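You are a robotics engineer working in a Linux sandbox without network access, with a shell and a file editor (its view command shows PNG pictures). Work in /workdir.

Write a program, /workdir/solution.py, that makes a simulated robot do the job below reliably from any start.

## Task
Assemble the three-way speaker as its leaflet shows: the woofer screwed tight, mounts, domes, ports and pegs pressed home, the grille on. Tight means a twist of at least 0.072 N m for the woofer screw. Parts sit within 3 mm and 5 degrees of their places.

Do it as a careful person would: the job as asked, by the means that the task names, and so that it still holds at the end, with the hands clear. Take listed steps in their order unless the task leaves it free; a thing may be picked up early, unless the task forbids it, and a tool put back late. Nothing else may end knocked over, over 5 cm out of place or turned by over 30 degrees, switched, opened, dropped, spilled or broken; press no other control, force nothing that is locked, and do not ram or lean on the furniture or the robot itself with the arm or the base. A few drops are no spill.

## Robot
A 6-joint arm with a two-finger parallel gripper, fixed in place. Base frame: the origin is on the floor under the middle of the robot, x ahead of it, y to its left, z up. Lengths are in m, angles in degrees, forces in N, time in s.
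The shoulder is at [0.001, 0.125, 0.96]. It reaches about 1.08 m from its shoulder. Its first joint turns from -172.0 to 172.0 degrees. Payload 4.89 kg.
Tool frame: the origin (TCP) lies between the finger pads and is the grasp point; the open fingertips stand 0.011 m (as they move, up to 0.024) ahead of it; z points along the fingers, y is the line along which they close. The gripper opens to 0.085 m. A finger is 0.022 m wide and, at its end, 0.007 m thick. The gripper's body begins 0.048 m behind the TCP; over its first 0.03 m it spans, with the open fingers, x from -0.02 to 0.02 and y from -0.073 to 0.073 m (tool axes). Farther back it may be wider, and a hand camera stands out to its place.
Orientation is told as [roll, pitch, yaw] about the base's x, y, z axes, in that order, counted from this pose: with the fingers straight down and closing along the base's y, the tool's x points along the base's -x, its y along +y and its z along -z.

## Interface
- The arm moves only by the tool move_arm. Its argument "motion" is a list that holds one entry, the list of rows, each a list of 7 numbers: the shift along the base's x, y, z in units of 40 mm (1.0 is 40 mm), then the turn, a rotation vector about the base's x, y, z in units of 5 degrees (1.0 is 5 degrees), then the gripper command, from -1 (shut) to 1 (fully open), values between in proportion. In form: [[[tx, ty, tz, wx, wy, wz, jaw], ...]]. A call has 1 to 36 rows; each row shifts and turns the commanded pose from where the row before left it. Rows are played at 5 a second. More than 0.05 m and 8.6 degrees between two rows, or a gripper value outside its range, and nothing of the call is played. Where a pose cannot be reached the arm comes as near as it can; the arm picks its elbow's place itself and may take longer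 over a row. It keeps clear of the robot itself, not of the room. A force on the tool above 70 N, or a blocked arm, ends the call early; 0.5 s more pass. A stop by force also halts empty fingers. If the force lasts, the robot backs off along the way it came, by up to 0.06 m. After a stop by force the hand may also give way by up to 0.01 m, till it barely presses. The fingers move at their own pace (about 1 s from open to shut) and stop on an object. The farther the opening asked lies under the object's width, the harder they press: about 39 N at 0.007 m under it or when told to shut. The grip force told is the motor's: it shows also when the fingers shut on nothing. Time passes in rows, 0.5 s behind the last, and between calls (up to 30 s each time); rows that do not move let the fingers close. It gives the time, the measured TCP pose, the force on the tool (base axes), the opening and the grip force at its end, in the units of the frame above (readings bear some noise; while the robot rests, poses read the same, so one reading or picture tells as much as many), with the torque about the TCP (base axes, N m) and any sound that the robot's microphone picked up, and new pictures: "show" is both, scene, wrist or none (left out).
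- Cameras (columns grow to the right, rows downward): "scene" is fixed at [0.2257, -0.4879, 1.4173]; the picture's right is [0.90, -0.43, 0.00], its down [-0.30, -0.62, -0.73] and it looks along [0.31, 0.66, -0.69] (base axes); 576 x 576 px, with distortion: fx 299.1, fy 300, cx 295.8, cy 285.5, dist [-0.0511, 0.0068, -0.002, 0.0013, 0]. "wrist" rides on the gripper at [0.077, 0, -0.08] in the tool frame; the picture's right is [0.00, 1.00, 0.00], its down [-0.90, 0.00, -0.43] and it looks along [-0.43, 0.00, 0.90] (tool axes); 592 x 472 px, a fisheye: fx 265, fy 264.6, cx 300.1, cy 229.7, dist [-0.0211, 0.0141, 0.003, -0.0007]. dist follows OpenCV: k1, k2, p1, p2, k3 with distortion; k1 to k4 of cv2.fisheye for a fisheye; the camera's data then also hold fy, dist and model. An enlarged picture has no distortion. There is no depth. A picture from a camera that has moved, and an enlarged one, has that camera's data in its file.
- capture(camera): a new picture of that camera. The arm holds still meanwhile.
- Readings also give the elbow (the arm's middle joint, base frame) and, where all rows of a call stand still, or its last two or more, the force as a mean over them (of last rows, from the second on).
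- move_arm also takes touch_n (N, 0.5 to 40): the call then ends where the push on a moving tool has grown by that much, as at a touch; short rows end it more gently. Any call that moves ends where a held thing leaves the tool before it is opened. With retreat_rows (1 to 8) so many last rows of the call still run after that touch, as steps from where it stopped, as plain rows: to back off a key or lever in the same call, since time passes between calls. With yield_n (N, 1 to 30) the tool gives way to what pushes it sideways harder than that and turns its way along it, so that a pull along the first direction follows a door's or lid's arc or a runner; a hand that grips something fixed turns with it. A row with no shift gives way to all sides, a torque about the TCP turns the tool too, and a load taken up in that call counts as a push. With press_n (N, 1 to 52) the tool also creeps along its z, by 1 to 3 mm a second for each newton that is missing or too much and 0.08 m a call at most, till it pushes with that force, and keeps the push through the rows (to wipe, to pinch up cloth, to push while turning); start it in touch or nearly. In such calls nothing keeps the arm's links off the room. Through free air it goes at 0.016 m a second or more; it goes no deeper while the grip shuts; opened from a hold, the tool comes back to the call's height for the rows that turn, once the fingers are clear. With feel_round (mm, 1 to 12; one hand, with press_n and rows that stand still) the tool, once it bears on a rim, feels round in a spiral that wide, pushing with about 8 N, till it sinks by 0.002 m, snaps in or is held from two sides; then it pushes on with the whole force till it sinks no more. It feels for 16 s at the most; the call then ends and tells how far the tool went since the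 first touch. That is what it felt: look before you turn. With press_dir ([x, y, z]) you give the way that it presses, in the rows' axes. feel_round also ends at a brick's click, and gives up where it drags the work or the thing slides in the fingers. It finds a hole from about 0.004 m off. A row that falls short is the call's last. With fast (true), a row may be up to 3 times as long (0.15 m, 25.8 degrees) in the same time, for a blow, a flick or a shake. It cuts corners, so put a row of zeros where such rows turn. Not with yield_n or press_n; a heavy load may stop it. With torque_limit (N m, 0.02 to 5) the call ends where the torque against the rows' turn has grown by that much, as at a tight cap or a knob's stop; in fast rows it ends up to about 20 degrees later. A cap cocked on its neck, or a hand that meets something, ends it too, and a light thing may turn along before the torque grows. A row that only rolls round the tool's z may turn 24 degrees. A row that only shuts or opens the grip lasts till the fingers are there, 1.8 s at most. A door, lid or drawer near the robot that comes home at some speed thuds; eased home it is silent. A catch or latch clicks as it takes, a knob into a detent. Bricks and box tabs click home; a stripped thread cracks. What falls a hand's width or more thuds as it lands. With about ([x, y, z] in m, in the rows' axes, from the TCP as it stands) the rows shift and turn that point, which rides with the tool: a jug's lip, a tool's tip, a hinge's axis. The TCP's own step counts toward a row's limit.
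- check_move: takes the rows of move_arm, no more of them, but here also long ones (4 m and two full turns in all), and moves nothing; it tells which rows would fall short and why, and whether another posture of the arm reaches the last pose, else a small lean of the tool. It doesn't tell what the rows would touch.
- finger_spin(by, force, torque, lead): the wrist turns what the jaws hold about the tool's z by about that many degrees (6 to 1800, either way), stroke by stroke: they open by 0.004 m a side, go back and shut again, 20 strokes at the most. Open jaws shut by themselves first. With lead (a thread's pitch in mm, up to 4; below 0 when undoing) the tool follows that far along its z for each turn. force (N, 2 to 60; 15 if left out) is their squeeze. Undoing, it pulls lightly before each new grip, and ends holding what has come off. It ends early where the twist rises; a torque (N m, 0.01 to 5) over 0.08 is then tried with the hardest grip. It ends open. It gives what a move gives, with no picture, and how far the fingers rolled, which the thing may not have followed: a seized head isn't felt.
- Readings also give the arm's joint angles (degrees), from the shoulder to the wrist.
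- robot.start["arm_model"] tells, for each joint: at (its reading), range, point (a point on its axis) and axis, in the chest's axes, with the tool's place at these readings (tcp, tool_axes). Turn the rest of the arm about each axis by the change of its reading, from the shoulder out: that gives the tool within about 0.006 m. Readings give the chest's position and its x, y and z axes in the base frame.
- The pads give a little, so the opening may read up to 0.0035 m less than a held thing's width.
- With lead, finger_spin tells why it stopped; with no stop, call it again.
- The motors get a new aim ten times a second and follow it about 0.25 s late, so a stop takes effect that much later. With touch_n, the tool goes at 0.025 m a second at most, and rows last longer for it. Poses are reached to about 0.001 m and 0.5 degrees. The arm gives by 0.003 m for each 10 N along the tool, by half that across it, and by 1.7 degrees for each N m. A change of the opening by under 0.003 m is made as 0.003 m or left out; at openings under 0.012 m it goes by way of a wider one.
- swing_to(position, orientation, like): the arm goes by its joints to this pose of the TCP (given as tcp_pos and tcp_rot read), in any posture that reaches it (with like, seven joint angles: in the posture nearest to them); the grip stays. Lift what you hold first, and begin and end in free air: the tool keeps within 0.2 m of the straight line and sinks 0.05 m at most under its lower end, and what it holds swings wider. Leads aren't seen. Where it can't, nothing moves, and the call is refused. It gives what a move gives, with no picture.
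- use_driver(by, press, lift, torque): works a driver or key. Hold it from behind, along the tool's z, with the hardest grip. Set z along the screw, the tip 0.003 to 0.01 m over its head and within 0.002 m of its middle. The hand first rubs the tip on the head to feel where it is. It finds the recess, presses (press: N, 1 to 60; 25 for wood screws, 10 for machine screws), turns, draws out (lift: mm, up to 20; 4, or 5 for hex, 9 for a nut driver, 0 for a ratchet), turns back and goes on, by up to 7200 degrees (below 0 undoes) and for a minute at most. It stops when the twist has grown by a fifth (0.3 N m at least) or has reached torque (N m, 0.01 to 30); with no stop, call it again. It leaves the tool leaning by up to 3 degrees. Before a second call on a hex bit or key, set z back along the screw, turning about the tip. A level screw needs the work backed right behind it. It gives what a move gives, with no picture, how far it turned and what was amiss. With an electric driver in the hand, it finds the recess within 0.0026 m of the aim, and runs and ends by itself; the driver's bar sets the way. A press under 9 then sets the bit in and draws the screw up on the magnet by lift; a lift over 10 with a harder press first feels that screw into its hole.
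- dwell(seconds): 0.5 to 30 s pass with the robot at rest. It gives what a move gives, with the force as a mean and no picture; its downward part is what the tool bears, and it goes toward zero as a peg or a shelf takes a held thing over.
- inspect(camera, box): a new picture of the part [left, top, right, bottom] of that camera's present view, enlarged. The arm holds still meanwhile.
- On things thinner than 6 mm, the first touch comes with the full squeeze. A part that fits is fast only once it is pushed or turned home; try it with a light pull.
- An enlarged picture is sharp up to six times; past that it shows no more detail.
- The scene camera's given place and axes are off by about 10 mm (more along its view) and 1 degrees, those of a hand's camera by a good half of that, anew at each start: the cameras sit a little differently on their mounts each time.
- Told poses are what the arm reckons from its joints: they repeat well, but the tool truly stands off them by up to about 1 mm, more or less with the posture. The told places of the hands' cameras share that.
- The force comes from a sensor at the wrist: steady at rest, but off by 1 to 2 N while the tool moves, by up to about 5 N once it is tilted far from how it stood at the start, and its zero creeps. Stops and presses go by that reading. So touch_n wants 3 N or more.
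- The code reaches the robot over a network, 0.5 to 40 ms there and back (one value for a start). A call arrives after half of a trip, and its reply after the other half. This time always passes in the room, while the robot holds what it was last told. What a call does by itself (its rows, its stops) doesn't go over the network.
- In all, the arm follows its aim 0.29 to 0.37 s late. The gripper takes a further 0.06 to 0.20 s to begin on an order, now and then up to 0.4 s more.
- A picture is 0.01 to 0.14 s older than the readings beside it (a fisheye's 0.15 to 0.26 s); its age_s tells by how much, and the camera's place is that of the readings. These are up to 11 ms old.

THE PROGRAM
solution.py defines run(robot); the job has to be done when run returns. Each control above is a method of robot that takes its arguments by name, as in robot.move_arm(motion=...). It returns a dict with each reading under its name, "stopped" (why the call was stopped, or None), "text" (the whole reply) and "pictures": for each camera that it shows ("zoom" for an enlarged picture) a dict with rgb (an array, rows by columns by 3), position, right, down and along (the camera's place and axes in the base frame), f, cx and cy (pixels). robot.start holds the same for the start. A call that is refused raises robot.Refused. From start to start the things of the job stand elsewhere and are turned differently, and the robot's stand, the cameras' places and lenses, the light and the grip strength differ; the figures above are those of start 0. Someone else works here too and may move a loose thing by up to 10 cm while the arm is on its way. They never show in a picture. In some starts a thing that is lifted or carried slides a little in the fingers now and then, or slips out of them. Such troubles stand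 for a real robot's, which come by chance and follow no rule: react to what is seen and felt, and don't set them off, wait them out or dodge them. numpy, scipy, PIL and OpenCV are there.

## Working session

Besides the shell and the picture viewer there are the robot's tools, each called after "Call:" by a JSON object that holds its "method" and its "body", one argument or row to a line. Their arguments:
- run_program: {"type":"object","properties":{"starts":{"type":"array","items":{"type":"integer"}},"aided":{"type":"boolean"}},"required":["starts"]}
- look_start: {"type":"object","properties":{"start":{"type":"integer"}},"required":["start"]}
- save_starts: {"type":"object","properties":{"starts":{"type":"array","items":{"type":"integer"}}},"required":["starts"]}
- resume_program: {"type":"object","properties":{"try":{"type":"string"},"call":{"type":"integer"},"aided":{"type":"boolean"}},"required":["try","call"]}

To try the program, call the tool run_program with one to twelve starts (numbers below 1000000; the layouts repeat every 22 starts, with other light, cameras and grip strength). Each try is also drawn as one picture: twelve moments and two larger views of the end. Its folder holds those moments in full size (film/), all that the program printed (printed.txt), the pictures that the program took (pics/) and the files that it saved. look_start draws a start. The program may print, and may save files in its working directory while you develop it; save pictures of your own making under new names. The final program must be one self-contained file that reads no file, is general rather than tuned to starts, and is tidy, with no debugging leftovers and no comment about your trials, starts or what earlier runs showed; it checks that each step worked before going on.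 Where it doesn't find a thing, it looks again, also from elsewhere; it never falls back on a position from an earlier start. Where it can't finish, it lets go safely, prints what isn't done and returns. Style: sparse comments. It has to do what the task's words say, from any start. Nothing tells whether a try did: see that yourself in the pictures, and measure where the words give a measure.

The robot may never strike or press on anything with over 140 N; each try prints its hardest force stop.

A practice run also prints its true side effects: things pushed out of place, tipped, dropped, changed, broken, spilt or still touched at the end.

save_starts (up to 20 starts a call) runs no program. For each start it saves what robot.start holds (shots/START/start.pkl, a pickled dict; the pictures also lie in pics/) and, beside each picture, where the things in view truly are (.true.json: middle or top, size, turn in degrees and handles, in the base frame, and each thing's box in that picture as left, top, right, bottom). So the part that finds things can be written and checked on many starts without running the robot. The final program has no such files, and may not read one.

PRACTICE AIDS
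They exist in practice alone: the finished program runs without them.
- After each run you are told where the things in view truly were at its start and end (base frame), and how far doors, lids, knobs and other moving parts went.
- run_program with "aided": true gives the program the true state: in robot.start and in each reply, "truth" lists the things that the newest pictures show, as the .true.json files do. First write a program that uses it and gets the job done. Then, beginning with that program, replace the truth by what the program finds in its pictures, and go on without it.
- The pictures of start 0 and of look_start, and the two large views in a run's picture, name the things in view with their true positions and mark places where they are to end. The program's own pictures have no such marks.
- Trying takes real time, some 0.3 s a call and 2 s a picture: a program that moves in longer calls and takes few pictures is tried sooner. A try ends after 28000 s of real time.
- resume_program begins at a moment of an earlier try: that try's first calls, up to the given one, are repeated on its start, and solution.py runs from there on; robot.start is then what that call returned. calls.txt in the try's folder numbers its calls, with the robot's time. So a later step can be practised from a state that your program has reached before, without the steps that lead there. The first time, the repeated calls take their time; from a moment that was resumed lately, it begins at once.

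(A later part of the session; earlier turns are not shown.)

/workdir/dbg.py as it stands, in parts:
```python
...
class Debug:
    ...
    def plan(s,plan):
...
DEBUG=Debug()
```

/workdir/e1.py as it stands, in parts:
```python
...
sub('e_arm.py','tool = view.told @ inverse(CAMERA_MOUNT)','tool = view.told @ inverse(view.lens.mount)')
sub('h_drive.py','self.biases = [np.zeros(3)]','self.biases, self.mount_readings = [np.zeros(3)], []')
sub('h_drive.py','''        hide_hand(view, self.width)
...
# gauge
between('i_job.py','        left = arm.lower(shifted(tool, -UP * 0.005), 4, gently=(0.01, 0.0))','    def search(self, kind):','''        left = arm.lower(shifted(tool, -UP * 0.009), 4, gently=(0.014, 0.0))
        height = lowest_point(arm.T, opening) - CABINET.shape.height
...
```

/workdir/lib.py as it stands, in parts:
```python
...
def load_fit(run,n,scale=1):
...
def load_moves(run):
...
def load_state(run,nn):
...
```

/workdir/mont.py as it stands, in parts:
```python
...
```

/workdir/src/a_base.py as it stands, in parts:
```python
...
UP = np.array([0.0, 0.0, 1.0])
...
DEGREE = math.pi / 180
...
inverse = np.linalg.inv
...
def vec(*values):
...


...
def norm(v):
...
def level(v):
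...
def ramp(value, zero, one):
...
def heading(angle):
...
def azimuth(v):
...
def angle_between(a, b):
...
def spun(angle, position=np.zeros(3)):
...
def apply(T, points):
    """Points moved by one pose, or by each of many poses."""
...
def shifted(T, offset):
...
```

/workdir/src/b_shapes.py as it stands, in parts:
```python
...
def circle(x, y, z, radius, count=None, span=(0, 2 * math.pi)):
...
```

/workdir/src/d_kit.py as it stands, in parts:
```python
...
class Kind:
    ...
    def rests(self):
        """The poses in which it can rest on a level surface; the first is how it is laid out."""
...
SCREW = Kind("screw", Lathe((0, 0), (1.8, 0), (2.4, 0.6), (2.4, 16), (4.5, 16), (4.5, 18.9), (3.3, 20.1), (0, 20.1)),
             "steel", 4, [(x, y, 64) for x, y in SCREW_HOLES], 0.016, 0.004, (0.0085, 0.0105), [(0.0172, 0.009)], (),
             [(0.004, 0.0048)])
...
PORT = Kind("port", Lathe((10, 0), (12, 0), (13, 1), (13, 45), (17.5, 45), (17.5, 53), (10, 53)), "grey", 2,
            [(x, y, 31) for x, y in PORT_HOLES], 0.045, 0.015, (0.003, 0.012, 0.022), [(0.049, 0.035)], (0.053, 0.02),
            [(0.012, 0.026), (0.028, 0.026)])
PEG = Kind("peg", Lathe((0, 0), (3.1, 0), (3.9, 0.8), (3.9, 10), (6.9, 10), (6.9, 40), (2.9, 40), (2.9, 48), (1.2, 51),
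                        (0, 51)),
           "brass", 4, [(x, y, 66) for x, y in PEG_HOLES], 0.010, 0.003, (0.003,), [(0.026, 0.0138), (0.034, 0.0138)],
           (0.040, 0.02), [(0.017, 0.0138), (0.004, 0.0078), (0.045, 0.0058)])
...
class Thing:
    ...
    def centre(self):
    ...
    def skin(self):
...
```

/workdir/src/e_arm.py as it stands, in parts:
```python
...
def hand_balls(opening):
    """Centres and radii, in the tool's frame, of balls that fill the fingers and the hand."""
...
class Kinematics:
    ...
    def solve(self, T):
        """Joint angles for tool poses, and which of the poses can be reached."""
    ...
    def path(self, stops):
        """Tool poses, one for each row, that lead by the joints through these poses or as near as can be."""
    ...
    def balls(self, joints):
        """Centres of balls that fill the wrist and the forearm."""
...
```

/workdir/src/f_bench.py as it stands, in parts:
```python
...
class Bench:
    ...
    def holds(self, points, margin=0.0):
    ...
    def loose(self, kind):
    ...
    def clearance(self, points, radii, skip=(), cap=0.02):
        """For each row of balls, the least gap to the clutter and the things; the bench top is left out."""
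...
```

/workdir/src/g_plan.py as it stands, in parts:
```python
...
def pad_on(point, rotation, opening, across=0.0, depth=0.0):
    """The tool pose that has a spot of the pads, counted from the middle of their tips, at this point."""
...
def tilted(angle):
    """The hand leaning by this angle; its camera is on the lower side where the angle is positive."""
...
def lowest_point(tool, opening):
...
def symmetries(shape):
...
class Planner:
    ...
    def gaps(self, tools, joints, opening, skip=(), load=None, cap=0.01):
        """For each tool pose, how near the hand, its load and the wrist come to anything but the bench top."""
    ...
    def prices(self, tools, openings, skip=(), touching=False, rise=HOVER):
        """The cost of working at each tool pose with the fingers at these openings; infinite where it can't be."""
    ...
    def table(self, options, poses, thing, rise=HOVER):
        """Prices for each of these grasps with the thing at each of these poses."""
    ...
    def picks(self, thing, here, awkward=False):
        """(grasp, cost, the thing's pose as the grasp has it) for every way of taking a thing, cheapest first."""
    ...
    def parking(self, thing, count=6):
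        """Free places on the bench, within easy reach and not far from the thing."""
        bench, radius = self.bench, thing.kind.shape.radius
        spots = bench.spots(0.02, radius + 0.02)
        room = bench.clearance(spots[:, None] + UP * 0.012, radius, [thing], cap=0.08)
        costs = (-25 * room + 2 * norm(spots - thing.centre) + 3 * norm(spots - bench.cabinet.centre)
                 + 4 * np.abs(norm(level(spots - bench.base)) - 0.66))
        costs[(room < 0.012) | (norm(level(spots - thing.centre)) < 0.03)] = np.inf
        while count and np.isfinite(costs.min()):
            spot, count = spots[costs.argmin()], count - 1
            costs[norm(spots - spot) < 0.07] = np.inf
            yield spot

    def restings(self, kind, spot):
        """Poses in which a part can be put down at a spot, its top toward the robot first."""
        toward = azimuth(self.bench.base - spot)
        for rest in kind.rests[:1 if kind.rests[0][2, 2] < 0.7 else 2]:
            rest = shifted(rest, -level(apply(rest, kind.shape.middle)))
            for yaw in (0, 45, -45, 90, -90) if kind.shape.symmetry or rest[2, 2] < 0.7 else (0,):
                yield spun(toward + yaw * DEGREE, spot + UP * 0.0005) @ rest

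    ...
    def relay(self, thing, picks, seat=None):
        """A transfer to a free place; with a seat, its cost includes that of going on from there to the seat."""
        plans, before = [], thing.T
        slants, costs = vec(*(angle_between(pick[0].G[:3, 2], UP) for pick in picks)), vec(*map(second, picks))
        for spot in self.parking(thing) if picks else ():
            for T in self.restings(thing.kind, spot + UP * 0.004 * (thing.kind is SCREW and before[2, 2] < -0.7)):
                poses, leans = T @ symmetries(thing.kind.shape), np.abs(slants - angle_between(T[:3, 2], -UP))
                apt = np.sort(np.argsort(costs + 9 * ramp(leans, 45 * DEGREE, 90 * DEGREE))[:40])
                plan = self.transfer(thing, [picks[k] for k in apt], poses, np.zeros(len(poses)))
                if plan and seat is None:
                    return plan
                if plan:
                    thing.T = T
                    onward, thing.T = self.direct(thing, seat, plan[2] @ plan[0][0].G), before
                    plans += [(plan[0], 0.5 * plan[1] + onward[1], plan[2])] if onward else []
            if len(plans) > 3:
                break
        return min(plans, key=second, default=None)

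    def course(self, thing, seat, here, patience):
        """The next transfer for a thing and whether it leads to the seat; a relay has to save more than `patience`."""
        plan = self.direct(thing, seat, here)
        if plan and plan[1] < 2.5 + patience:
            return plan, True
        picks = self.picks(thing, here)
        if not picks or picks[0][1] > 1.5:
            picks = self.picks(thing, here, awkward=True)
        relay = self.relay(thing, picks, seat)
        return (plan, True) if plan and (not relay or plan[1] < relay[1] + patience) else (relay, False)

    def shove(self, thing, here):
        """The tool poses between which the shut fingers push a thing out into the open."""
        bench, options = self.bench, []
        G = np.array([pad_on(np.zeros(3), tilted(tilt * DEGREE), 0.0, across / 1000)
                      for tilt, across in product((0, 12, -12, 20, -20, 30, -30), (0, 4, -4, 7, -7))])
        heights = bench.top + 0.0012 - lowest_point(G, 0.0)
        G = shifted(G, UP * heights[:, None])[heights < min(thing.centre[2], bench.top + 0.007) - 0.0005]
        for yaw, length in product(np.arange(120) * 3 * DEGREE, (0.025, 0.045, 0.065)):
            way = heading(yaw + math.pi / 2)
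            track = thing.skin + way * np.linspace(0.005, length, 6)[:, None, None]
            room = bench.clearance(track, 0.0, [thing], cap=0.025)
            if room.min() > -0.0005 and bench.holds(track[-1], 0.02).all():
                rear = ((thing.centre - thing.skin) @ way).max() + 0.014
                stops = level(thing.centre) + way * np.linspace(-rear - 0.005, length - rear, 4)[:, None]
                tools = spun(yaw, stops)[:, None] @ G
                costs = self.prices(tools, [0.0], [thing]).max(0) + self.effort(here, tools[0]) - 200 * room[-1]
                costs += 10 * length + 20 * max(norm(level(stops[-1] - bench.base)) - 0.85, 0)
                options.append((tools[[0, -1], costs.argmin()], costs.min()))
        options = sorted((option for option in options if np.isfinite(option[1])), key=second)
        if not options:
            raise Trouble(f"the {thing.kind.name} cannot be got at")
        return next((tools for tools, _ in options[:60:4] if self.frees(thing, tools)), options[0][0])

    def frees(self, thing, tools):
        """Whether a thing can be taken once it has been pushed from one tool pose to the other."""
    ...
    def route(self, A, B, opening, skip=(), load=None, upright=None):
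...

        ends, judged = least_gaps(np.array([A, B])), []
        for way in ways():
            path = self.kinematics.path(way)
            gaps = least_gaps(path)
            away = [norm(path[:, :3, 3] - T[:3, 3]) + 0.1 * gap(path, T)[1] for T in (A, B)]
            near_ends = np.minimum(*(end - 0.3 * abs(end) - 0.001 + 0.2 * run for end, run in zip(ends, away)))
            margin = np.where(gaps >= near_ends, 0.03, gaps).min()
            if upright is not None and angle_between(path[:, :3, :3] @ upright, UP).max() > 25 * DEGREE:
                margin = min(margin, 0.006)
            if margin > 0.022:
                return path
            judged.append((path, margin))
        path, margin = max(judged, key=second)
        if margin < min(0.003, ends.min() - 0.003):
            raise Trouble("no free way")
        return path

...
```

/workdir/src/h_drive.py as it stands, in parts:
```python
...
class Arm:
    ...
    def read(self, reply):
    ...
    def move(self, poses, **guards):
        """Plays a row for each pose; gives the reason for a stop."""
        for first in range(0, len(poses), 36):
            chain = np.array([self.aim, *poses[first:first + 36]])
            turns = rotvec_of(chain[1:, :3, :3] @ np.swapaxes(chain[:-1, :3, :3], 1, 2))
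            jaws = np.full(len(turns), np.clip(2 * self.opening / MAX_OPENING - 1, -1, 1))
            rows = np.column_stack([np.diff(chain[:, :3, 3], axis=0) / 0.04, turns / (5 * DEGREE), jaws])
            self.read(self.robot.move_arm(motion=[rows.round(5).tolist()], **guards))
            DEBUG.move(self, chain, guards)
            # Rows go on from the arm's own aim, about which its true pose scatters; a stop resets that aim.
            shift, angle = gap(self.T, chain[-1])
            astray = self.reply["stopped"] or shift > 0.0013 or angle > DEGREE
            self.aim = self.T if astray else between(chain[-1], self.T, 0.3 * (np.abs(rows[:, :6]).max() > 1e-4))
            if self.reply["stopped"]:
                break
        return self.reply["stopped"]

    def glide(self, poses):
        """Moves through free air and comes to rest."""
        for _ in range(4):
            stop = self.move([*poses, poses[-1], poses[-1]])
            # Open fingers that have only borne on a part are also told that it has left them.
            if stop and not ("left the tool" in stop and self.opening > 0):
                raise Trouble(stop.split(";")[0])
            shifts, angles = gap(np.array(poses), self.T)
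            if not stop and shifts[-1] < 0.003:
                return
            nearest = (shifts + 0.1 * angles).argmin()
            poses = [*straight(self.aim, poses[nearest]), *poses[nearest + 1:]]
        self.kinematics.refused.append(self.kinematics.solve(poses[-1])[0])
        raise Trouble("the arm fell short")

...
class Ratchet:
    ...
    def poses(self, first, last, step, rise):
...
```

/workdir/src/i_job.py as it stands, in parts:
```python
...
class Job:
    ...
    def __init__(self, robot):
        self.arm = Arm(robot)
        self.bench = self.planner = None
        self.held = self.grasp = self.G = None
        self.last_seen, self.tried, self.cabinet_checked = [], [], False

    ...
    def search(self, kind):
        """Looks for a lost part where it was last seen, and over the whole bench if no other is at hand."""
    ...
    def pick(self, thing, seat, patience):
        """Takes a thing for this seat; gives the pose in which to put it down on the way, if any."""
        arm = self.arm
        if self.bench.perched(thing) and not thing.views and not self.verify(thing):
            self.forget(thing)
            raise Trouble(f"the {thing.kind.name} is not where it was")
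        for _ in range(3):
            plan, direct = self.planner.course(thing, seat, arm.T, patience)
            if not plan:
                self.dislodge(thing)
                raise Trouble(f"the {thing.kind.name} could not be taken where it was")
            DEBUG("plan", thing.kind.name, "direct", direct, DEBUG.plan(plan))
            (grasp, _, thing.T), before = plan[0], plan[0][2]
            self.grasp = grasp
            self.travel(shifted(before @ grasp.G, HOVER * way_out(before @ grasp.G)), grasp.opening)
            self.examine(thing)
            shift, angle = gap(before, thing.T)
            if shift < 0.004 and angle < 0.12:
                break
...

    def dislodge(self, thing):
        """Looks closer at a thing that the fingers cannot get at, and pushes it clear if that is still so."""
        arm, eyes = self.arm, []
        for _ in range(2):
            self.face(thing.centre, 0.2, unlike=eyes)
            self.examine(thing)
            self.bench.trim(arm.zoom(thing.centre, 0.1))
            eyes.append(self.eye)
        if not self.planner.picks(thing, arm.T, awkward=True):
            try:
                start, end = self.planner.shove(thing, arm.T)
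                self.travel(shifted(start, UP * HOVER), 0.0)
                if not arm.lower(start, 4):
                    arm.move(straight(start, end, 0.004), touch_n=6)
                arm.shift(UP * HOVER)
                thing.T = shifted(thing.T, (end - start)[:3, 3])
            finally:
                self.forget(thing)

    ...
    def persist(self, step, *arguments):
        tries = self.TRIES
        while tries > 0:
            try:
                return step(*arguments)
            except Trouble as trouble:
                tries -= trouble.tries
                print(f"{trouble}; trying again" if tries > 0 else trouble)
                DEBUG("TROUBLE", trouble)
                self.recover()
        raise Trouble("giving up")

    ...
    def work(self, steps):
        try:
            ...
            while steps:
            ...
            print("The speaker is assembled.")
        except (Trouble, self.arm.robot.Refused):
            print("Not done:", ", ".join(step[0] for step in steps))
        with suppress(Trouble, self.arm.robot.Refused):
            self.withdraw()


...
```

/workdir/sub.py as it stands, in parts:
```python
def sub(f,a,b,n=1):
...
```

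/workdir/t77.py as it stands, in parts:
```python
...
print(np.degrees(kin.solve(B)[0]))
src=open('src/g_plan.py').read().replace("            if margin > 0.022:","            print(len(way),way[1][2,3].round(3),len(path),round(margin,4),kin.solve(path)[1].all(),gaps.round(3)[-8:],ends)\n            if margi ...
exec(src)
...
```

```bash
cd /workdir && cat > t78.py <<'E'
import glob,re,collections
tot=collections.Counter(); lost=collections.Counter(); per=collections.defaultdict(lambda:[0,0])
for f in sorted(glob.glob('runs/0[2-4]*/log.txt')):
    L=open(f).read().split('\n'); plan=None; grip=None
    for l in L:
        if ' plan ' in l: plan=l
        m=re.search(r'([\d.]+) +\d+ grip (.*) width ([\d.]+)',l)
        if m and plan:
            grip=(float(m[1]),m[2],float(m[3]),l); p=re.search(r'grasp ([\d.]+) w (\d+)/(\d+) lean (\d+)',plan)
            if not p: grip=None; continue
            key=(m[2],p[1]); tot[key]+=1; per[f][0]+=1
        if 'DROPPED' in l or 'insert ' in l: grip=None
        if 'TROUBLE' in l and 'left the tool' in l and grip and 'rehears' not in l:
            t=float(l.split()[0]); lost[key]+=1; per[f][1]+=1
            print(f.split('/')[1],grip[1],'dt %.1f'%(t-grip[0]),'w',grip[2],p[0],l.split('TROUBLE')[1][:20],grip[3].split('miss')[1]); grip=None
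for k in sorted(tot): print(k,tot[k],lost[k],end='; ')
print(sum(tot.values()),sum(lost.values()))
E
python3 t78.py
```

```text
036_start42 screw dt 5.4 w 0.0201 grasp 2.03 w 21/32 lean 45  stopped in row 17:   [ 0.27 -0.49  0.01] left 0 air 0.503
036_start43 screw dt 2.7 w 0.0087 grasp 1.10 w 9/20 lean 45  stopped in row 5: t  [-0.23 -0.13  0.12] left 0 air 0.4763
036_start43 midrange dome dt 3.3 w 0.0557 grasp 0.25 w 56/67 lean 0  stopped in row 7: t  [-0.1   0.1   0.12] left 0 air 29.4
037_start32 peg dt 1.1 w 0.0139 grasp 1.10 w 14/25 lean 53  stopped in row 4: t  [-0.28 -0.27 -0.1 ] left 0 air 3.036
037_start32 peg dt 1.2 w 0.0136 grasp 1.10 w 14/25 lean 68  stopped in row 4: t  [-0.14  0.47  0.12] left 0 air 2.248
037_start32 peg dt 1.2 w 0.0139 grasp 1.40 w 14/25 lean 38  stopped in row 4: t  [0.15 0.03 0.17] left 0 air 3.14
038_start35 grille dt 2.9 w 0.0375 grasp 0.25 w 38/49 lean 0  stopped in row 5: t  [-0.32 -0.2  -0.07] left 0 air 3.29
038_start40 port dt 1.3 w 0.0348 grasp 0.16 w 35/46 lean 39  stopped in row 4: t  [0.14 0.46 0.01] left 0 air 4.076
038_start40 peg dt 5.3 w 0.014 grasp 0.25 w 14/25 lean 0  stopped in row 17:   [ 0.08 -0.18  0.04] left 0 air 2.963
038_start56 screw dt 2.5 w 0.0088 grasp 1.10 w 9/20 lean 60  stopped in row 3: t  [0.03 0.3  0.54] left 0 air 0.59
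043_start41 screw dt 1.3 w 0.0088 grasp 0.50 w 9/20 lean 0  stopped in row 4: t  [ 0.03  0.52 -0.14] left 0 air 0.1641
043_start41 screw dt 1.5 w 0.0088 grasp 0.85 w 9/20 lean 8  stopped in row 4: t  [-0.38 -0.29  0.24] left 1.459 air 0.2894
043_start41 screw dt 1.0 w 0.0076 grasp 0.98 w 9/20 lean 22  stopped in row 3: t  [-0.43 -0.21 -0.31] left 3.258 air -0.1206
044_start101 tweeter dome dt 1.4 w 0.0396 grasp 0.25 w 40/51 lean 0  stopped in row 4: t  [ 0.13 -0.02 -0.07] left 0 air 18.48
044_start101 port dt 2.8 w 0.0348 grasp 0.25 w 35/46 lean 54  stopped in row 4: t  [ 0.39 -0.49  0.03] left 0 air 7.604
044_start101 port dt 1.4 w 0.0336 grasp 0.16 w 35/46 lean 39  stopped in row 4: t  [ 0.23 -0.01  0.35] left 0 air 4.539
044_start101 port dt 1.4 w 0.034 grasp 0.25 w 35/46 lean 54  stopped in row 4: t  [ 0.27  0.03 -0.1 ] left 0 air 7.141
044_start39 screw dt 1.1 w 0.0088 grasp 1.10 w 9/20 lean 52  stopped in row 4: t  [-0.86  0.35  0.5 ] left 0.9 air 0.9864
044_start39 midrange dome dt 1.3 w 0.0561 grasp 0.08 w 56/67 lean 23  stopped in row 4: t  [-0.39 -0.08 -0.2 ] left 0 air 23.01
044_start56 midrange dome dt 2.7 w 0.0552 grasp 0.16 w 56/67 lean 40  stopped in row 3: t  [-0.62 -0.41  0.33] left 0 air 21.2
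('grille', '0.00') 4 0; ('grille', '0.25') 31 1; ('grille', '1.10') 1 0; ('midrange dome', '0.08') 4 1; ('midrange dome', '0.16') 1 1; ('midrange dome', '0.25') 36 1; ('midrange dome', '0.40') 1 0; ('midrange dome', '0.50') 2 0; ('midrange dome', '1.10') 1 0; ('midrange mount', '0.08') 3 0; ('midrange mount', '0.25') 39 0; ('midrange mount', '0.38') 1 0; ('midrange mount', '0.40') 1 0; ('peg', '0.00') 1 0; ('peg', '0.25') 16 1; ('peg', '0.33') 3 0; ('peg', '0.40') 11 0; ('peg', '0.50') 82 0; ('peg', '0.55') 13 0; ('peg', '0.65') 4 0; ('peg', '0.70') 2 0; ('peg', '0.73') 2 0; ('peg', '0.80') 24 0; ('peg', '0.85') 1 0; ('peg', '0.91') 3 0; ('peg', '0.95') 2 0; ('peg', '1.06') 1 0; ('peg', '1.10') 42 2; ('peg', '1.14') 1 0; ('peg', '1.38') 1 0; ('peg', '1.40') 2 1; ('peg', '1.50') 4 0; ('peg', '1.85') 2 0; ('port', '0.00') 19 0; ('port', '0.08') 2 0; ('port', '0.16') 58 2; ('port', '0.25') 8 2; ('port', '0.40') 3 0; ('port', '0.46') 13 0; ('port', '0.48') 3 0; ('screw', '0.25') 67 0; ('screw', '0.33') 1 0; ('screw', '0.40') 1 0; ('screw', '0.50') 30 1; ('screw', '0.55') 46 0; ('screw', '0.63') 2 0; ('screw', '0.65') 1 0; ('screw', '0.80') 10 0; ('screw', '0.85') 19 1; ('screw', '0.88') 3 0; ('screw', '0.98') 2 1; ('screw', '1.03') 3 0; ('screw', '1.10') 173 3; ('screw', '1.28') 1 0; ('screw', '1.30') 3 0; ('screw', '1.40') 8 0; ('screw', '1.50') 3 0; ('screw', '1.53') 1 0; ('screw', '1.55') 1 0; ('screw', '1.68') 2 0; ('screw', '1.82') 1 0; ('screw', '1.85') 4 0; ('screw', '1.89') 5 0; ('screw', '2.03') 5 1; ('screw', '2.20') 1 0; ('screw', '2.59') 1 0; ('tweeter dome', '0.16') 1 0; ('tweeter dome', '0.25') 36 1; ('tweeter dome', '0.50') 4 0; ('tweeter dome', '0.80') 1 0; ('tweeter mount', '0.08') 6 0; ('tweeter mount', '0.16') 2 0; ('tweeter mount', '0.38') 1 0; ('tweeter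 mount', '0.40') 22 0; ('tweeter mount', '0.55') 12 0; ('tweeter mount', '0.63') 1 0; ('woofer', '0.00') 39 0; ('woofer', '0.08') 17 0; 984 20
```

```bash
cd /workdir && export OMP_NUM_THREADS=1 OPENBLAS_NUM_THREADS=1 && cat > t79.py <<'E'
from lib import *
def show(run,t0,t1):
    print(run)
    for m in load_moves('runs/'+run):
        if t0<=m['t']<=t1: print('  ',m['t'],len(m['chain'])-1,m['guards'],str(m['stop'])[:45],'w',m['w'],'F',m['F'],'M',m['M'],m['T'][:3,3])
show('044_start101',1289,1295); show('044_start101',1357,1362); show('044_start101',1400,1405);show('044_start101',972,976)
show('044_start101',1160,1165);show('044_start101',1212,1216)
E
python3 t79.py; grep -n "grip peg\|TROUBLE" runs/037_start32/log.txt | cut -c1-150
```

```text
044_start101
   1289.7 1 {} None w 0.0348 F [-0.7, -1.6, -2.0] M [-0.02, -0.15, 0.16] [0.5488 0.257  0.7488]
   1291.2 4 {} None w 0.0348 F [-1.0, -1.7, -2.8] M [-0.09, -0.2, 0.18] [0.5486 0.257  0.8082]
   1292.5 27 {} stopped in row 4: the held thing left the too w 0.0 F [-1.0, -1.9, -2.4] M [-0.05, -0.18, 0.16] [0.5484 0.2567 0.9452]
   1294.2 1 {} None w 0.046 F [-0.9, -2.0, -2.0] M [0.0, -0.15, 0.15] [0.5485 0.2565 0.9454]
044_start101
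   1358.3 1 {} None w 0.0336 F [0.1, 1.2, 0.2] M [-0.15, 0.0, 0.09] [0.5635 0.2053 0.7474]
   1359.7 4 {} stopped in row 4: the held thing left the too w 0.0 F [0.0, 1.1, -0.2] M [-0.08, 0.02, 0.06] [0.5637 0.2054 0.8076]
   1361.1 1 {} None w 0.0464 F [-0.1, 1.2, -0.4] M [-0.07, 0.01, 0.05] [0.5637 0.2054 0.8076]
044_start101
   1400.0 10 {'touch_n': 4} None w 0.0464 F [-0.2, 0.7, -1.0] M [0.05, -0.03, -0.01] [0.5522 0.1459 0.7483]
   1401.2 1 {} None w 0.034 F [-0.2, 0.9, -0.6] M [0.05, -0.02, -0.02] [0.5522 0.1459 0.7485]
   1402.6 4 {} stopped in row 4: the held thing left the too w 0.0 F [0.1, 0.7, -1.4] M [0.08, -0.03, 0.01] [0.5521 0.1458 0.8081]
   1404.3 1 {} None w 0.0464 F [-0.2, 0.7, -1.4] M [0.09, -0.06, -0.02] [0.5521 0.1457 0.8081]
044_start101
   972.8 1 {} None w 0.0396 F [-0.3, 0.4, 0.2] M [-0.07, -0.04, 0.0] [0.6303 0.1021 0.7585]
   974.2 4 {} stopped in row 4: the held thing left the too w 0.026 F [-0.4, 0.1, -0.6] M [0.0, -0.05, 0.0] [0.6302 0.1022 0.8188]
   975.6 1 {} None w 0.0512 F [-0.3, 0.0, -0.4] M [0.01, -0.06, 0.01] [0.6302 0.1022 0.8188]
044_start101
   1160.1 10 {'touch_n': 4} None w 0.0464 F [-0.5, -1.3, -1.0] M [0.11, -0.11, 0.09] [0.5299 0.267  0.7474]
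   1162.0 1 {} None w 0.034 F [-0.7, -1.1, -1.1] M [0.09, -0.13, 0.1] [0.5299 0.267  0.7474]
   1163.4 4 {} None w 0.034 F [-1.3, -1.3, -2.1] M [0.01, -0.21, 0.15] [0.5299 0.2671 0.8075]
044_start101
   1212.9 1 {} None w 0.0336 F [-0.6, -1.2, -1.5] M [0.03, -0.21, 0.13] [0.4932 0.2889 0.7466]
   1214.3 4 {} None w 0.0336 F [-0.7, -1.1, -2.7] M [-0.01, -0.26, 0.11] [0.4934 0.289  0.8071]
288: 854.5   874 TROUBLE the tweeter mount was not gripped
291: 860.7   878 TROUBLE the tweeter mount is not where it was
371:1048.6   999 grip peg width 0.0139 miss [0.58 0.01 0.44] left 0 air 3.036
390:1092.6  1032 grip peg width 0.0139 miss [-0.28 -0.27 -0.1 ] left 0 air 3.036
392:1093.7  1033 TROUBLE stopped in row 4: the held thing left the tool
396:1109.8  1042 grip peg width 0.0136 miss [-0.14  0.47  0.12] left 0 air 2.248
398:1111.0  1043 TROUBLE stopped in row 4: the held thing left the tool
403:1129.2  1053 grip peg width 0.0139 miss [0.15 0.03 0.17] left 0 air 3.14
405:1130.4  1054 TROUBLE stopped in row 4: the held thing left the tool
409:1152.0  1065 grip peg width 0.0136 miss [ 0.39  0.13 -0.01] left 0 air 1.541
428:1200.0  1104 grip peg width 0.0136 miss [ 0.52 -0.05  0.18] left 0 air 1.541
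448:1246.0  1146 grip peg width 0.006 miss [-0.33  0.26 -0.22] left 0 air 3.165
452:1266.2  1156 grip peg width 0.0136 miss [-0.16  0.25 -0.14] left 0 air 1.314
```

```bash
cd /workdir && export OMP_NUM_THREADS=1 OPENBLAS_NUM_THREADS=1 && cat > t80.py <<'E'
from lib import *
run='044_start33'
b,kin,pl=load_state(run,6)
A=load_moves('runs/'+run)[-3]['T']
th=b.loose(PORT)[0]; print(th.centre,th.T[:3,2],apply(inverse(b.frame),th.centre),b.depth,norm(level(th.centre-b.base)))
for aw in (False,True):
    P=pl.picks(th,A,aw); print(aw,len(P))
    for g,c,T in P[:12]+P[-3:]: print('   ',round(c,2),g.width,g.opening,round(g.cost,2),'slant',round(math.degrees(angle_between(g.G[:3,2],UP))),'lean',round(math.degrees(angle_between((T@g.G)[:3,2],-UP))))
    print(sorted({round(math.degrees(angle_between(g.G[:3,2],UP))) for g,c,T in P}))
print([s for s in pl.parking(th)])
print(pl.relay(th,P))
E
python3 t80.py; cat t73.py; python3 mont.py v/m.jpg 2 700 runs/044_start33/f095.jpg runs/044_start33/f102.jpg runs/044_start39/f134.jpg runs/044_start39/f135.jpg
```

```text
[0.7781 0.4956 0.7458] [-0. -0. -1.] [0.1204 0.4196 0.0254] 0.6929647040450159 0.8725670403418249
False 0
[]
True 633
    0.39 0.026 0.037 0.08 slant 23 lean 22
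    0.46 0.026 0.037 0.16 slant 23 lean 22
    0.56 0.026 0.037 0.33 slant 23 lean 22
    0.63 0.026 0.037 0.16 slant 30 lean 30
    0.66 0.026 0.037 0.25 slant 23 lean 22
    0.68 0.026 0.037 0.38 slant 23 lean 22
    0.71 0.026 0.037 0.48 slant 23 lean 22
    0.72 0.026 0.037 0.08 slant 23 lean 22
    0.73 0.026 0.037 0.46 slant 23 lean 22
    0.76 0.026 0.037 0.46 slant 23 lean 22
    0.76 0.026 0.037 0.33 slant 23 lean 22
    0.77 0.026 0.037 0.16 slant 23 lean 22
    4.95 0.026 0.031 1.85 slant 38 lean 37
    4.96 0.026 0.031 1.85 slant 45 lean 45
    5.36 0.026 0.031 2.5 slant 23 lean 22
[23, 30, 38, 45]
[array([0.8005, 0.3489, 0.7204]), array([0.7439, 0.2924, 0.7204]), array([0.8571, 0.4055, 0.7204]), array([0.5035, 0.3348, 0.7204]), array([0.9136, 0.4621, 0.7204]), array([0.6732, 0.2782, 0.7204])]
None
from lib import *
b,kin,pl=load_state('043_start101',17)
for t in b.things:
    if t.kind is SCREW: print(t.centre,t.T[:3,2],t.seat,b.clearance(t.skin[None],0.0,[t]))
here=load_moves('runs/043_start101')[-1]['T']
for t in b.loose(SCREW):
    print(len(pl.picks(t,here)),len(pl.picks(t,here,True)))
    for d in (.2,.26,.32):
        try: print(pl.viewpoint(t.centre,d,here,0.02)[:3,3])
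        except Trouble as e: print(d,e)
H=np.where(b.filled.any(-1),b.filled.shape[2]-np.argmax(b.filled[...,::-1],-1),0)
im=cv2.applyColorMap((H.T[::-1]*4).astype(np.uint8),cv2.COLORMAP_JET); im=cv2.resize(im,None,fx=5,fy=5,interpolation=cv2.INTER_NEAREST)
for t in b.things:
    for p in (apply(inverse(b.frame),t.skin)-b.ORIGIN)/b.CELL: cv2.circle(im,(int(p[0]*5),int((H.shape[1]-p[1])*5)),1,(255,255,255) if t.kind is not SCREW else (0,0,255),-1)
cv2.imwrite('v/a.png',im)
```

View /workdir/v/m.jpg

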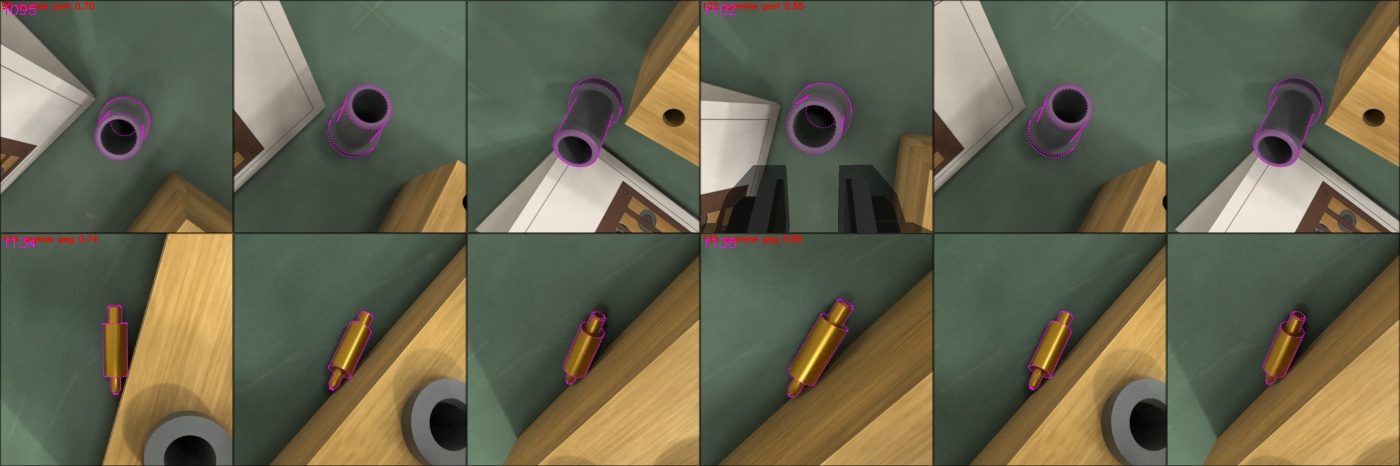

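```bash
cd /workdir && export OMP_NUM_THREADS=1 OPENBLAS_NUM_THREADS=1 && cat > t81.py <<'E'
from lib import *
run='044_start39'
b,kin,pl=load_state(run,2)
d,_,t,_=load_fit('runs/'+run,136)
A=d['tool']
th=b.loose(PEG)[0]; th.T=d['T']; print(th.centre,th.T[:3,2],apply(inverse(b.frame),th.centre),b.depth,norm(level(th.centre-b.base)), b.base)
C=inverse(b.cabinet.T); print(apply(C,th.centre),(C@th.T)[:3,2],apply(C,b.base), b.clearance(th.skin[None],0.0,[th]))
print(len(pl.picks(th,A,True)))
G = np.array([pad_on(np.zeros(3), tilted(tilt * DEGREE), 0.0, across / 1000) for tilt, across in product((0, 12, -12, 20, -20, 30, -30), (0, 4, -4, 7, -7))])
heights = b.top + 0.0012 - lowest_point(G, 0.0)
G = shifted(G, UP * heights[:, None])[heights < min(th.centre[2], b.top + 0.007) - 0.0005]
for yaw in np.arange(120) * 3 * DEGREE:
    length=.025
    way = heading(yaw + math.pi / 2)
    track = th.skin + way * np.linspace(0.005, length, 6)[:, None, None]
    room = b.clearance(track, 0.0, [th], cap=0.025)
    rear = ((th.centre - th.skin) @ way).max() + 0.014
    stops = level(th.centre) + way * np.linspace(-rear - 0.005, length - rear, 4)[:, None]
    tools = spun(yaw, stops)[:, None] @ G
    if room.min()>-.003:
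        J,ok=kin.solve(tools); g=pl.gaps(tools.reshape(-1,4,4),J.reshape(-1,6),0.0,[th])[0].reshape(ok.shape)
        print(round(math.degrees(azimuth(C[:3,:3]@way))),room.min().round(4),pl.prices(tools,[0.0],[th]).max(0).min().round(2),ok.all(0).sum(),g.min(0).max().round(4),np.where(ok.all(0),g.min(0),-1).max().round(4))
H=np.where(b.filled.any(-1),b.filled.shape[2]-np.argmax(b.filled[...,::-1],-1),0)
im=cv2.applyColorMap((H.T[::-1]*4).astype(np.uint8),cv2.COLORMAP_JET); im=cv2.resize(im,None,fx=5,fy=5,interpolation=cv2.INTER_NEAREST)
for t in b.things:
    for p in (apply(inverse(b.frame),t.skin)-b.ORIGIN)/b.CELL: cv2.circle(im,(int(p[0]*5),int((H.shape[1]-p[1])*5)),1,(255,255,255) if t is not th else (0,0,255),-1)
cv2.imwrite('v/a.png',im)
E
python3 t81.py
```

```text
[0.7977 0.4146 0.7256] [-0.8718  0.4897  0.0103] [-0.0414  0.3758  0.0068] 0.6929646989150366 0.846026096424967 [0.0602 0.     0.96  ]
[ 0.0428 -0.0898  0.0073] [0.961  0.2763 0.0103] [0.266  0.7262 0.2417] [-0.0008]
0
-45 0.0027 inf 21 -0.0283 -0.0322
-42 0.0025 inf 21 -0.0259 -0.03
-39 0.0023 inf 21 -0.0234 -0.0277
-36 0.0021 inf 21 -0.0218 -0.0251
-33 0.0019 inf 21 -0.019 -0.0225
-30 0.0017 inf 21 -0.016 -0.0196
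-27 0.0014 inf 21 -0.0147 -0.0166
-24 0.0012 inf 21 -0.014 -0.014
-21 0.001 inf 21 -0.0118 -0.0118
-18 0.0007 inf 21 -0.0095 -0.0095
-15 0.0005 inf 21 -0.0071 -0.0071
-12 0.0002 inf 21 -0.006 -0.006
-9 -0.0 inf 21 -0.005 -0.005
-6 -0.0003 inf 21 -0.0054 -0.0054
-3 -0.0006 inf 21 -0.004 -0.004
0 -0.0009 inf 20 -0.0033 -0.0033
3 -0.0023 inf 20 -0.0042 -0.0042
177 -0.0019 inf 21 -0.0071 -0.0071
-180 -0.0008 inf 21 -0.0075 -0.0075
-177 -0.0005 inf 21 -0.0072 -0.0072
-174 -0.0002 inf 21 -0.0095 -0.0095
-171 0.0 inf 21 -0.012 -0.012
-168 0.0003 inf 21 -0.0121 -0.0121
-165 0.0005 inf 22 -0.0141 -0.0141
-162 0.0008 inf 23 -0.0128 -0.0128
-159 0.001 inf 24 -0.013 -0.013
-156 0.0013 inf 25 -0.015 -0.015
-153 0.0015 inf 25 -0.0183 -0.0183
-150 0.0017 inf 25 -0.0217 -0.0217
-147 0.002 inf 25 -0.0229 -0.0229
-144 0.0022 inf 25 -0.0239 -0.0239
-141 0.0024 inf 25 -0.0231 -0.0231
-138 0.0026 inf 27 -0.0216 -0.0216
-135 0.0028 inf 27 -0.021 -0.021
-132 0.0029 inf 27 -0.0205 -0.0205
-129 0.0031 inf 27 -0.0207 -0.0207
-126 0.0033 inf 27 -0.0195 -0.0195
-123 0.0034 inf 27 -0.0194 -0.0194
-120 0.0036 inf 27 -0.02 -0.02
-117 0.0037 inf 27 -0.0209 -0.0209
-114 0.0038 inf 27 -0.0202 -0.0202
-111 0.0039 inf 27 -0.0199 -0.0199
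-108 0.004 inf 27 -0.0196 -0.0196
-105 0.004 inf 27 -0.0197 -0.0197
-102 0.0041 inf 27 -0.0198 -0.0198
-99 0.0041 inf 27 -0.0198 -0.0198
-96 0.0041 inf 27 -0.019 -0.019
-93 0.0041 inf 27 -0.0197 -0.0197
-90 0.0041 inf 27 -0.0206 -0.0206
-87 0.0041 inf 27 -0.0214 -0.0214
-84 0.0041 inf 27 -0.0212 -0.0212
-81 0.0041 inf 27 -0.0216 -0.0216
-78 0.0041 inf 25 -0.0229 -0.0229
-75 0.004 inf 25 -0.0233 -0.0233
-72 0.004 inf 25 -0.0243 -0.0243
-69 0.0039 inf 25 -0.0273 -0.0273
-66 0.0038 inf 25 -0.0276 -0.0276
-63 0.0036 inf 25 -0.0297 -0.0297
-60 0.0035 inf 24 -0.0319 -0.0319
-57 0.0034 inf 23 -0.0322 -0.0322
-54 0.0032 inf 22 -0.0322 -0.0322
-51 0.0031 inf 21 -0.0325 -0.0328
-48 0.0029 inf 21 -0.0305 -0.0334
```

View /workdir/v/a.png

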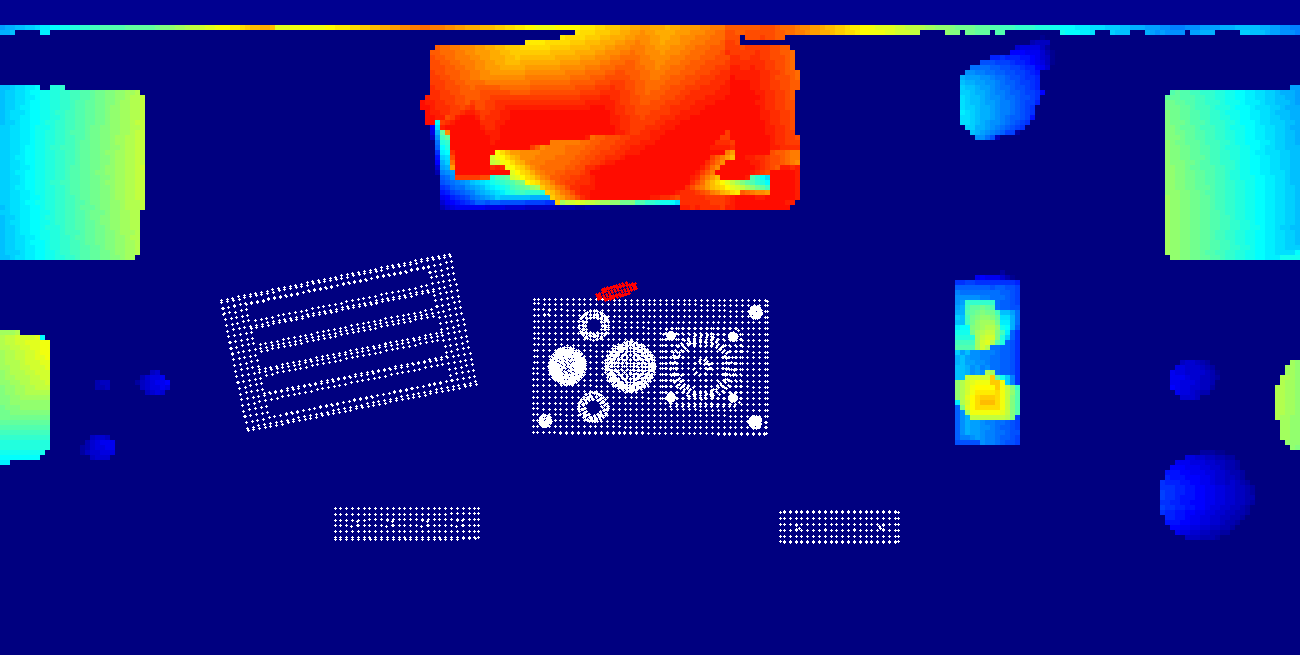

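```bash
cd /workdir && export OMP_NUM_THREADS=1 OPENBLAS_NUM_THREADS=1 && cat sub.py && cat > p1.py <<'E'
from sub import *
sub('h_drive.py','''            if self.reply["stopped"]:
                break
        return self.reply["stopped"]
''','''            if astray:
                break
        return self.reply["stopped"]
''')
sub('h_drive.py','''        for _ in range(4):
            stop = self.move([*poses, poses[-1], poses[-1]])''','''        for _ in range(4 + len(poses) // 36):
            stop = self.move([*poses, poses[-1], poses[-1]])''')
sub('g_plan.py','''            if upright is not None and angle_between(path[:, :3, :3] @ upright, UP).max() > 25 * DEGREE:
                margin = min(margin, 0.006)
''','''            if upright is not None and angle_between(path[:, :3, :3] @ upright, UP).max() > 25 * DEGREE:
                margin = min(margin, 0.006)
            if not self.kinematics.solve(path[np.minimum(*away) > 0.06])[1].all():
                margin = min(margin, 0.004)
''')
sub('i_job.py','''            except Trouble as trouble:
                tries -= trouble.tries
''','''            except self.setbacks as trouble:
                tries -= getattr(trouble, "tries", 2)
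''')
sub('i_job.py','''        self.arm = Arm(robot)
''','''        self.arm, self.setbacks = Arm(robot), (Trouble, robot.Refused)
''')
sub('i_job.py','''        except (Trouble, self.arm.robot.Refused):''','''        except self.setbacks:''')
sub('i_job.py','''        with suppress(Trouble, self.arm.robot.Refused):''','''        with suppress(*self.setbacks):''')
sub('i_job.py','''                self.dislodge(thing)
''','''                self.dislodge(thing, seat)
''')
sub('i_job.py','''    def dislodge(self, thing):''','''    def dislodge(self, thing, seat):''')
sub('i_job.py','''        if not self.planner.picks(thing, arm.T, awkward=True):''','''        if not self.planner.course(thing, seat, arm.T, 0)[0]:''')
sub('g_plan.py','''    def restings(self, kind, spot):
        """Poses in which a part can be put down at a spot, its top toward the robot first."""
''','''    def restings(self, kind, spot, yaws):
        """Poses in which a part can be put down at a spot, its top turned from the robot by these angles."""
''')
sub('g_plan.py','''            for yaw in (0, 45, -45, 90, -90) if kind''','''            for yaw in yaws if kind''')
sub('g_plan.py','''        for spot in self.parking(thing) if picks else ():
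            for T in self.restings(thing.kind, spot + UP * 0.004 * (thing.kind is SCREW and before[2, 2] < -0.7)):
''','''        yaws = (0, 45, -45, 90, -90) + (135, -135, 180) * (seat is None)
        drop = UP * 0.004 * (thing.kind is SCREW and before[2, 2] < -0.7)
        for spot in self.parking(thing) if picks else ():
            for T in self.restings(thing.kind, spot + drop, yaws):
''')
sub('g_plan.py','''        return (plan, True) if plan and (not relay or plan[1] < relay[1] + patience) else (relay, False)
''','''        if plan and (not relay or plan[1] < relay[1] + patience):
            return plan, True
        return relay or self.relay(thing, picks), False
''')
sub('g_plan.py','''                      for tilt, across in product((0, 12, -12, 20, -20, 30, -30), (0, 4, -4, 7, -7))])
''','''                      for tilt, across in product((0, 6, -6, 12, -12, 20, -20, 30, -30), (0, 4, -4, 7, -7, 10, -10))])
''')
sub('g_plan.py','''                costs += 10 * length + 20 * max(norm(level(stops[-1] - bench.base)) - 0.85, 0)
''','''                costs += 10 * length + 20 * max(norm(level(stops[-1] - bench.base)) - 0.85, 0) + offside
''')
sub('g_plan.py','''        for yaw, length in product(np.arange(120)''','''        offside = 2 * ramp(np.abs(inverse(G)[:, 0, 3]), 0.004, 0.012)
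        for yaw, length in product(np.arange(120)''')
sub('g_plan.py','''                 + 4 * np.abs(norm(level(spots - bench.base)) - 0.66))
''','''                 + 4 * np.abs(norm(level(spots - bench.base)) - 0.66) + 0.5 * ~bench.holds(spots, 0.1))
''')
E
grep -n "def ramp" -A4 src/a_base.py; grep -n "class Trouble" -A8 src/a_base.py
```

```text
def sub(f,a,b,n=1):
    f='/workdir/src/'+f if '/' not in f else f
    t=open(f).read(); assert t.count(a)>=1,(f,a); open(f,'w').write(t.replace(a,b) if n==0 else t.replace(a,b,n))
def between(f,a,b,new):
    f='/workdir/src/'+f if '/' not in f else f
    t=open(f).read(); i=t.index(a); j=t.index(b,i+1) if b else len(t); open(f,'w').write(t[:i]+new+t[j:])
54:def ramp(value, zero, one):
55-    return np.clip((value - zero) / (one - zero), 0, 1)
56-
57-
58-def turn(rotvec):
24:class Trouble(Exception):
25-    """A step that did not work out and may be tried again."""
26-
27-    def __init__(self, message, tries=1):
28-        super().__init__(message)
29-        self.tries = tries
30-
31-
32-# ---------------------------------------------------------------- geometry
```

```bash
cd /workdir && export OMP_NUM_THREADS=1 OPENBLAS_NUM_THREADS=1 && python3 p1.py && python3 - <<'E'
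from sub import *
sub('h_drive.py','''            if not stop and shifts[-1] < 0.003:''','''            if not stop and shifts[-1] < 0.003 and angles[-1] < 0.05:''')
E
cat > t82.py <<'E'
from lib import *
run='044_start39'
b,kin,pl=load_state(run,2)
d,_,t,_=load_fit('runs/'+run,136)
A=d['tool']
th=b.loose(PEG)[0]; th.T=d['T']
C=inverse(b.cabinet.T)
t0=time.time()
try:
    s,e=pl.shove(th,A); print(C@s,C@e,pl.frees(th,np.array([s,e])),apply(C@s,vec(0,0,.024)))
except Trouble as e: print(e)
print(time.time()-t0)
run='044_start33'
b,kin,pl=load_state(run,6)
A=load_moves('runs/'+run)[-3]['T']
th=b.loose(PORT)[0]; seat=np.array(PORT.seats[1])/1000
for k in range(3):
    t0=time.time();plan,direct=pl.course(th,seat,A,.6); print(direct,DEBUG.plan.__func__(type('X',(),{'g':globals()}),plan),plan[2][:3,2],time.time()-t0); th.T=plan[2]
    if direct: break
E
python3 t82.py
```

```text
the peg cannot be got at
3.11671781539917Traceback (most recent call last):
  File "/workdir/t82.py", line 18, in <module>
    t0=time.time();plan,direct=pl.course(th,seat,A,.6); print(direct,DEBUG.plan.__func__(type('X',(),{'g':globals()}),plan),plan[2][:3,2],time.time()-t0); th.T=plan[2]
                                                                     ~~~~~~~~~~~~~~~~~~~^^^^^^^^^^^^^^^^^^^^^^^^^^^^^^^^^^^
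  File "/workdir/dbg.py", line 38, in plan
    g=s.g; (grasp,c,start),total,end=plan; lean=lambda T:round(math.degrees(g['angle_between']((T@grasp.G)[:3,2],-g['UP'])))
           ^^^^^^^^^^^^^^^^^^^^^^^^^
TypeError: cannot unpack non-iterable NoneType object
```

```bash
cd /workdir && export OMP_NUM_THREADS=1 OPENBLAS_NUM_THREADS=1 && cat > t83.py <<'E'
from lib import *
run='044_start39'
b,kin,pl=load_state(run,2)
d,_,t,_=load_fit('runs/'+run,136)
A=d['tool']
th=b.loose(PEG)[0]; th.T=d['T']
C=inverse(b.cabinet.T)
for az in (-6,0):
  way=b.cabinet.T[:3,:3]@heading(az*DEGREE); yaw0=azimuth(way)-math.pi/2
  rear = ((th.centre - th.skin) @ way).max() + 0.014
  stops = level(th.centre) + way * np.linspace(-rear - 0.005, .025 - rear, 4)[:, None]
  for flip in (0,1):
   for tilt,ac in product((0,6,-6,12,-12,20,-20),(7,-7,10,-10)):
    G=pad_on(np.zeros(3), tilted(tilt * DEGREE), 0.0, ac / 1000); G=shifted(G,UP*(b.top+.0012-lowest_point(G,0.0)))
    tools=spun(yaw0+flip*math.pi,stops)@G
    J,ok=kin.solve(tools)
    pts,r=hand_balls(0.0); P=apply(tools,pts)
    hand=b.clearance(P,r,[th]).min(); wr=b.clearance(kin.balls(J),kin.BALL_RADII,[th]).min()
    if hand>-.003: print(az,flip,tilt,ac,ok.all(),hand.round(4),wr.round(4),pl.prices(tools,[0.0],[th]).max().round(2),np.degrees(J[0]).round())
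run='044_start33'
b,kin,pl=load_state(run,6)
A=load_moves('runs/'+run)[-3]['T']
th=b.loose(PORT)[0]
P=pl.picks(th,A,True)
print(th.kind.rests[0])
for g,c,T in P[:2]+[p for p in P if angle_between(p[0].G[:3,2],UP)>.7][:3]:
    print(g.G.round(3))
    spot=list(pl.parking(th))[0]
    for T in pl.restings(PORT,spot,(0,45,90,135,180,-45,-90,-135)):
        tools=T@symmetries(PORT.shape)@g.G; lean=angle_between(tools[:,:3,2],-UP); k=lean.argmin()
        print('  ',np.degrees(lean[k]).round(),kin.solve(tools[k])[1],(lowest_point(tools[k],.026)-b.top).round(4),pl.table([g],T@symmetries(PORT.shape),th).min())
E
python3 t83.py
```

```text
-6 0 -6 10 True -0.0023 0.0176 inf [ 18.  71.  33.  99.  92. -20.]
-6 0 -12 7 True -0.0006 -0.0082 inf [ 19.  79.  17.  84.  94. -19.]
-6 0 -12 10 False 0.0022 -0.0111 inf [ 19.  81.  14.  83.  94. -19.]
0 0 0 10 True -0.0018 0.02 inf [ 18.  67.  44. 111.  90. -27.]
0 0 -6 7 True -0.0001 0.0189 inf [ 19.  72.  33.  99.  93. -26.]
0 0 -6 10 True 0.0027 0.0159 0.63 [ 19.  72.  32.  99.  93. -26.]
0 0 -12 7 False 0.0045 -0.01 inf [ 19.  81.  14.  83.  95. -25.]
0 0 -12 10 False 0.0071 -0.013 inf [ 19.  82.  10.  81.  95. -25.]
[[ 0.1011  0.      0.9949 -0.0264]
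 [ 0.      1.      0.      0.    ]
 [-0.9949  0.      0.1011  0.0129]
 [ 0.      0.      0.      1.    ]]
[[ 0.924  0.     0.383 -0.006]
 [ 0.     1.     0.     0.   ]
 [-0.383  0.     0.924 -0.003]
 [ 0.     0.     0.     1.   ]]
   73.0 False -0.0507 inf
   73.0 False -0.0507 inf
   73.0 False -0.0507 inf
   73.0 True -0.0507 inf
   73.0 True -0.0507 inf
   73.0 False -0.0507 inf
   73.0 True -0.0507 inf
   73.0 True -0.0507 inf
[[ 0.924  0.     0.383 -0.003]
 [ 0.     1.     0.     0.   ]
 [-0.383  0.     0.924 -0.005]
 [ 0.     0.     0.     1.   ]]
   73.0 False -0.0545 inf
   73.0 False -0.0545 inf
   73.0 False -0.0545 inf
   73.0 True -0.0545 inf
   73.0 True -0.0545 inf
   73.0 False -0.0545 inf
   73.0 True -0.0545 inf
   73.0 True -0.0545 inf
[[ 0.707  0.     0.707 -0.008]
 [ 0.     1.     0.     0.   ]
 [-0.707  0.     0.707 -0.007]
 [ 0.     0.     0.     1.   ]]
   51.0 False -0.002 inf
   51.0 False -0.002 inf
   51.0 True -0.002 inf
   51.0 True -0.002 inf
   51.0 True -0.002 inf
   51.0 False -0.002 inf
   51.0 True -0.002 inf
   51.0 True -0.002 inf
[[ 0.707  0.     0.707 -0.008]
 [ 0.     1.     0.     0.   ]
 [-0.707  0.     0.707 -0.008]
 [ 0.     0.     0.     1.   ]]
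   51.0 False -0.0015 inf
   51.0 False -0.0015 inf
   51.0 True -0.0015 inf
   51.0 True -0.0015 inf
   51.0 True -0.0015 inf
   51.0 False -0.0015 inf
   51.0 True -0.0015 inf
   51.0 True -0.0015 inf
[[ 0.707  0.     0.707 -0.007]
 [ 0.     1.     0.     0.   ]
 [-0.707  0.     0.707 -0.008]
 [ 0.     0.     0.     1.   ]]
   51.0 False -0.0024 inf
   51.0 False -0.0024 inf
   51.0 True -0.0024 inf
   51.0 True -0.0024 inf
   51.0 True -0.0024 inf
   51.0 False -0.0024 inf
   51.0 True -0.0024 inf
   51.0 True -0.0024 inf
```

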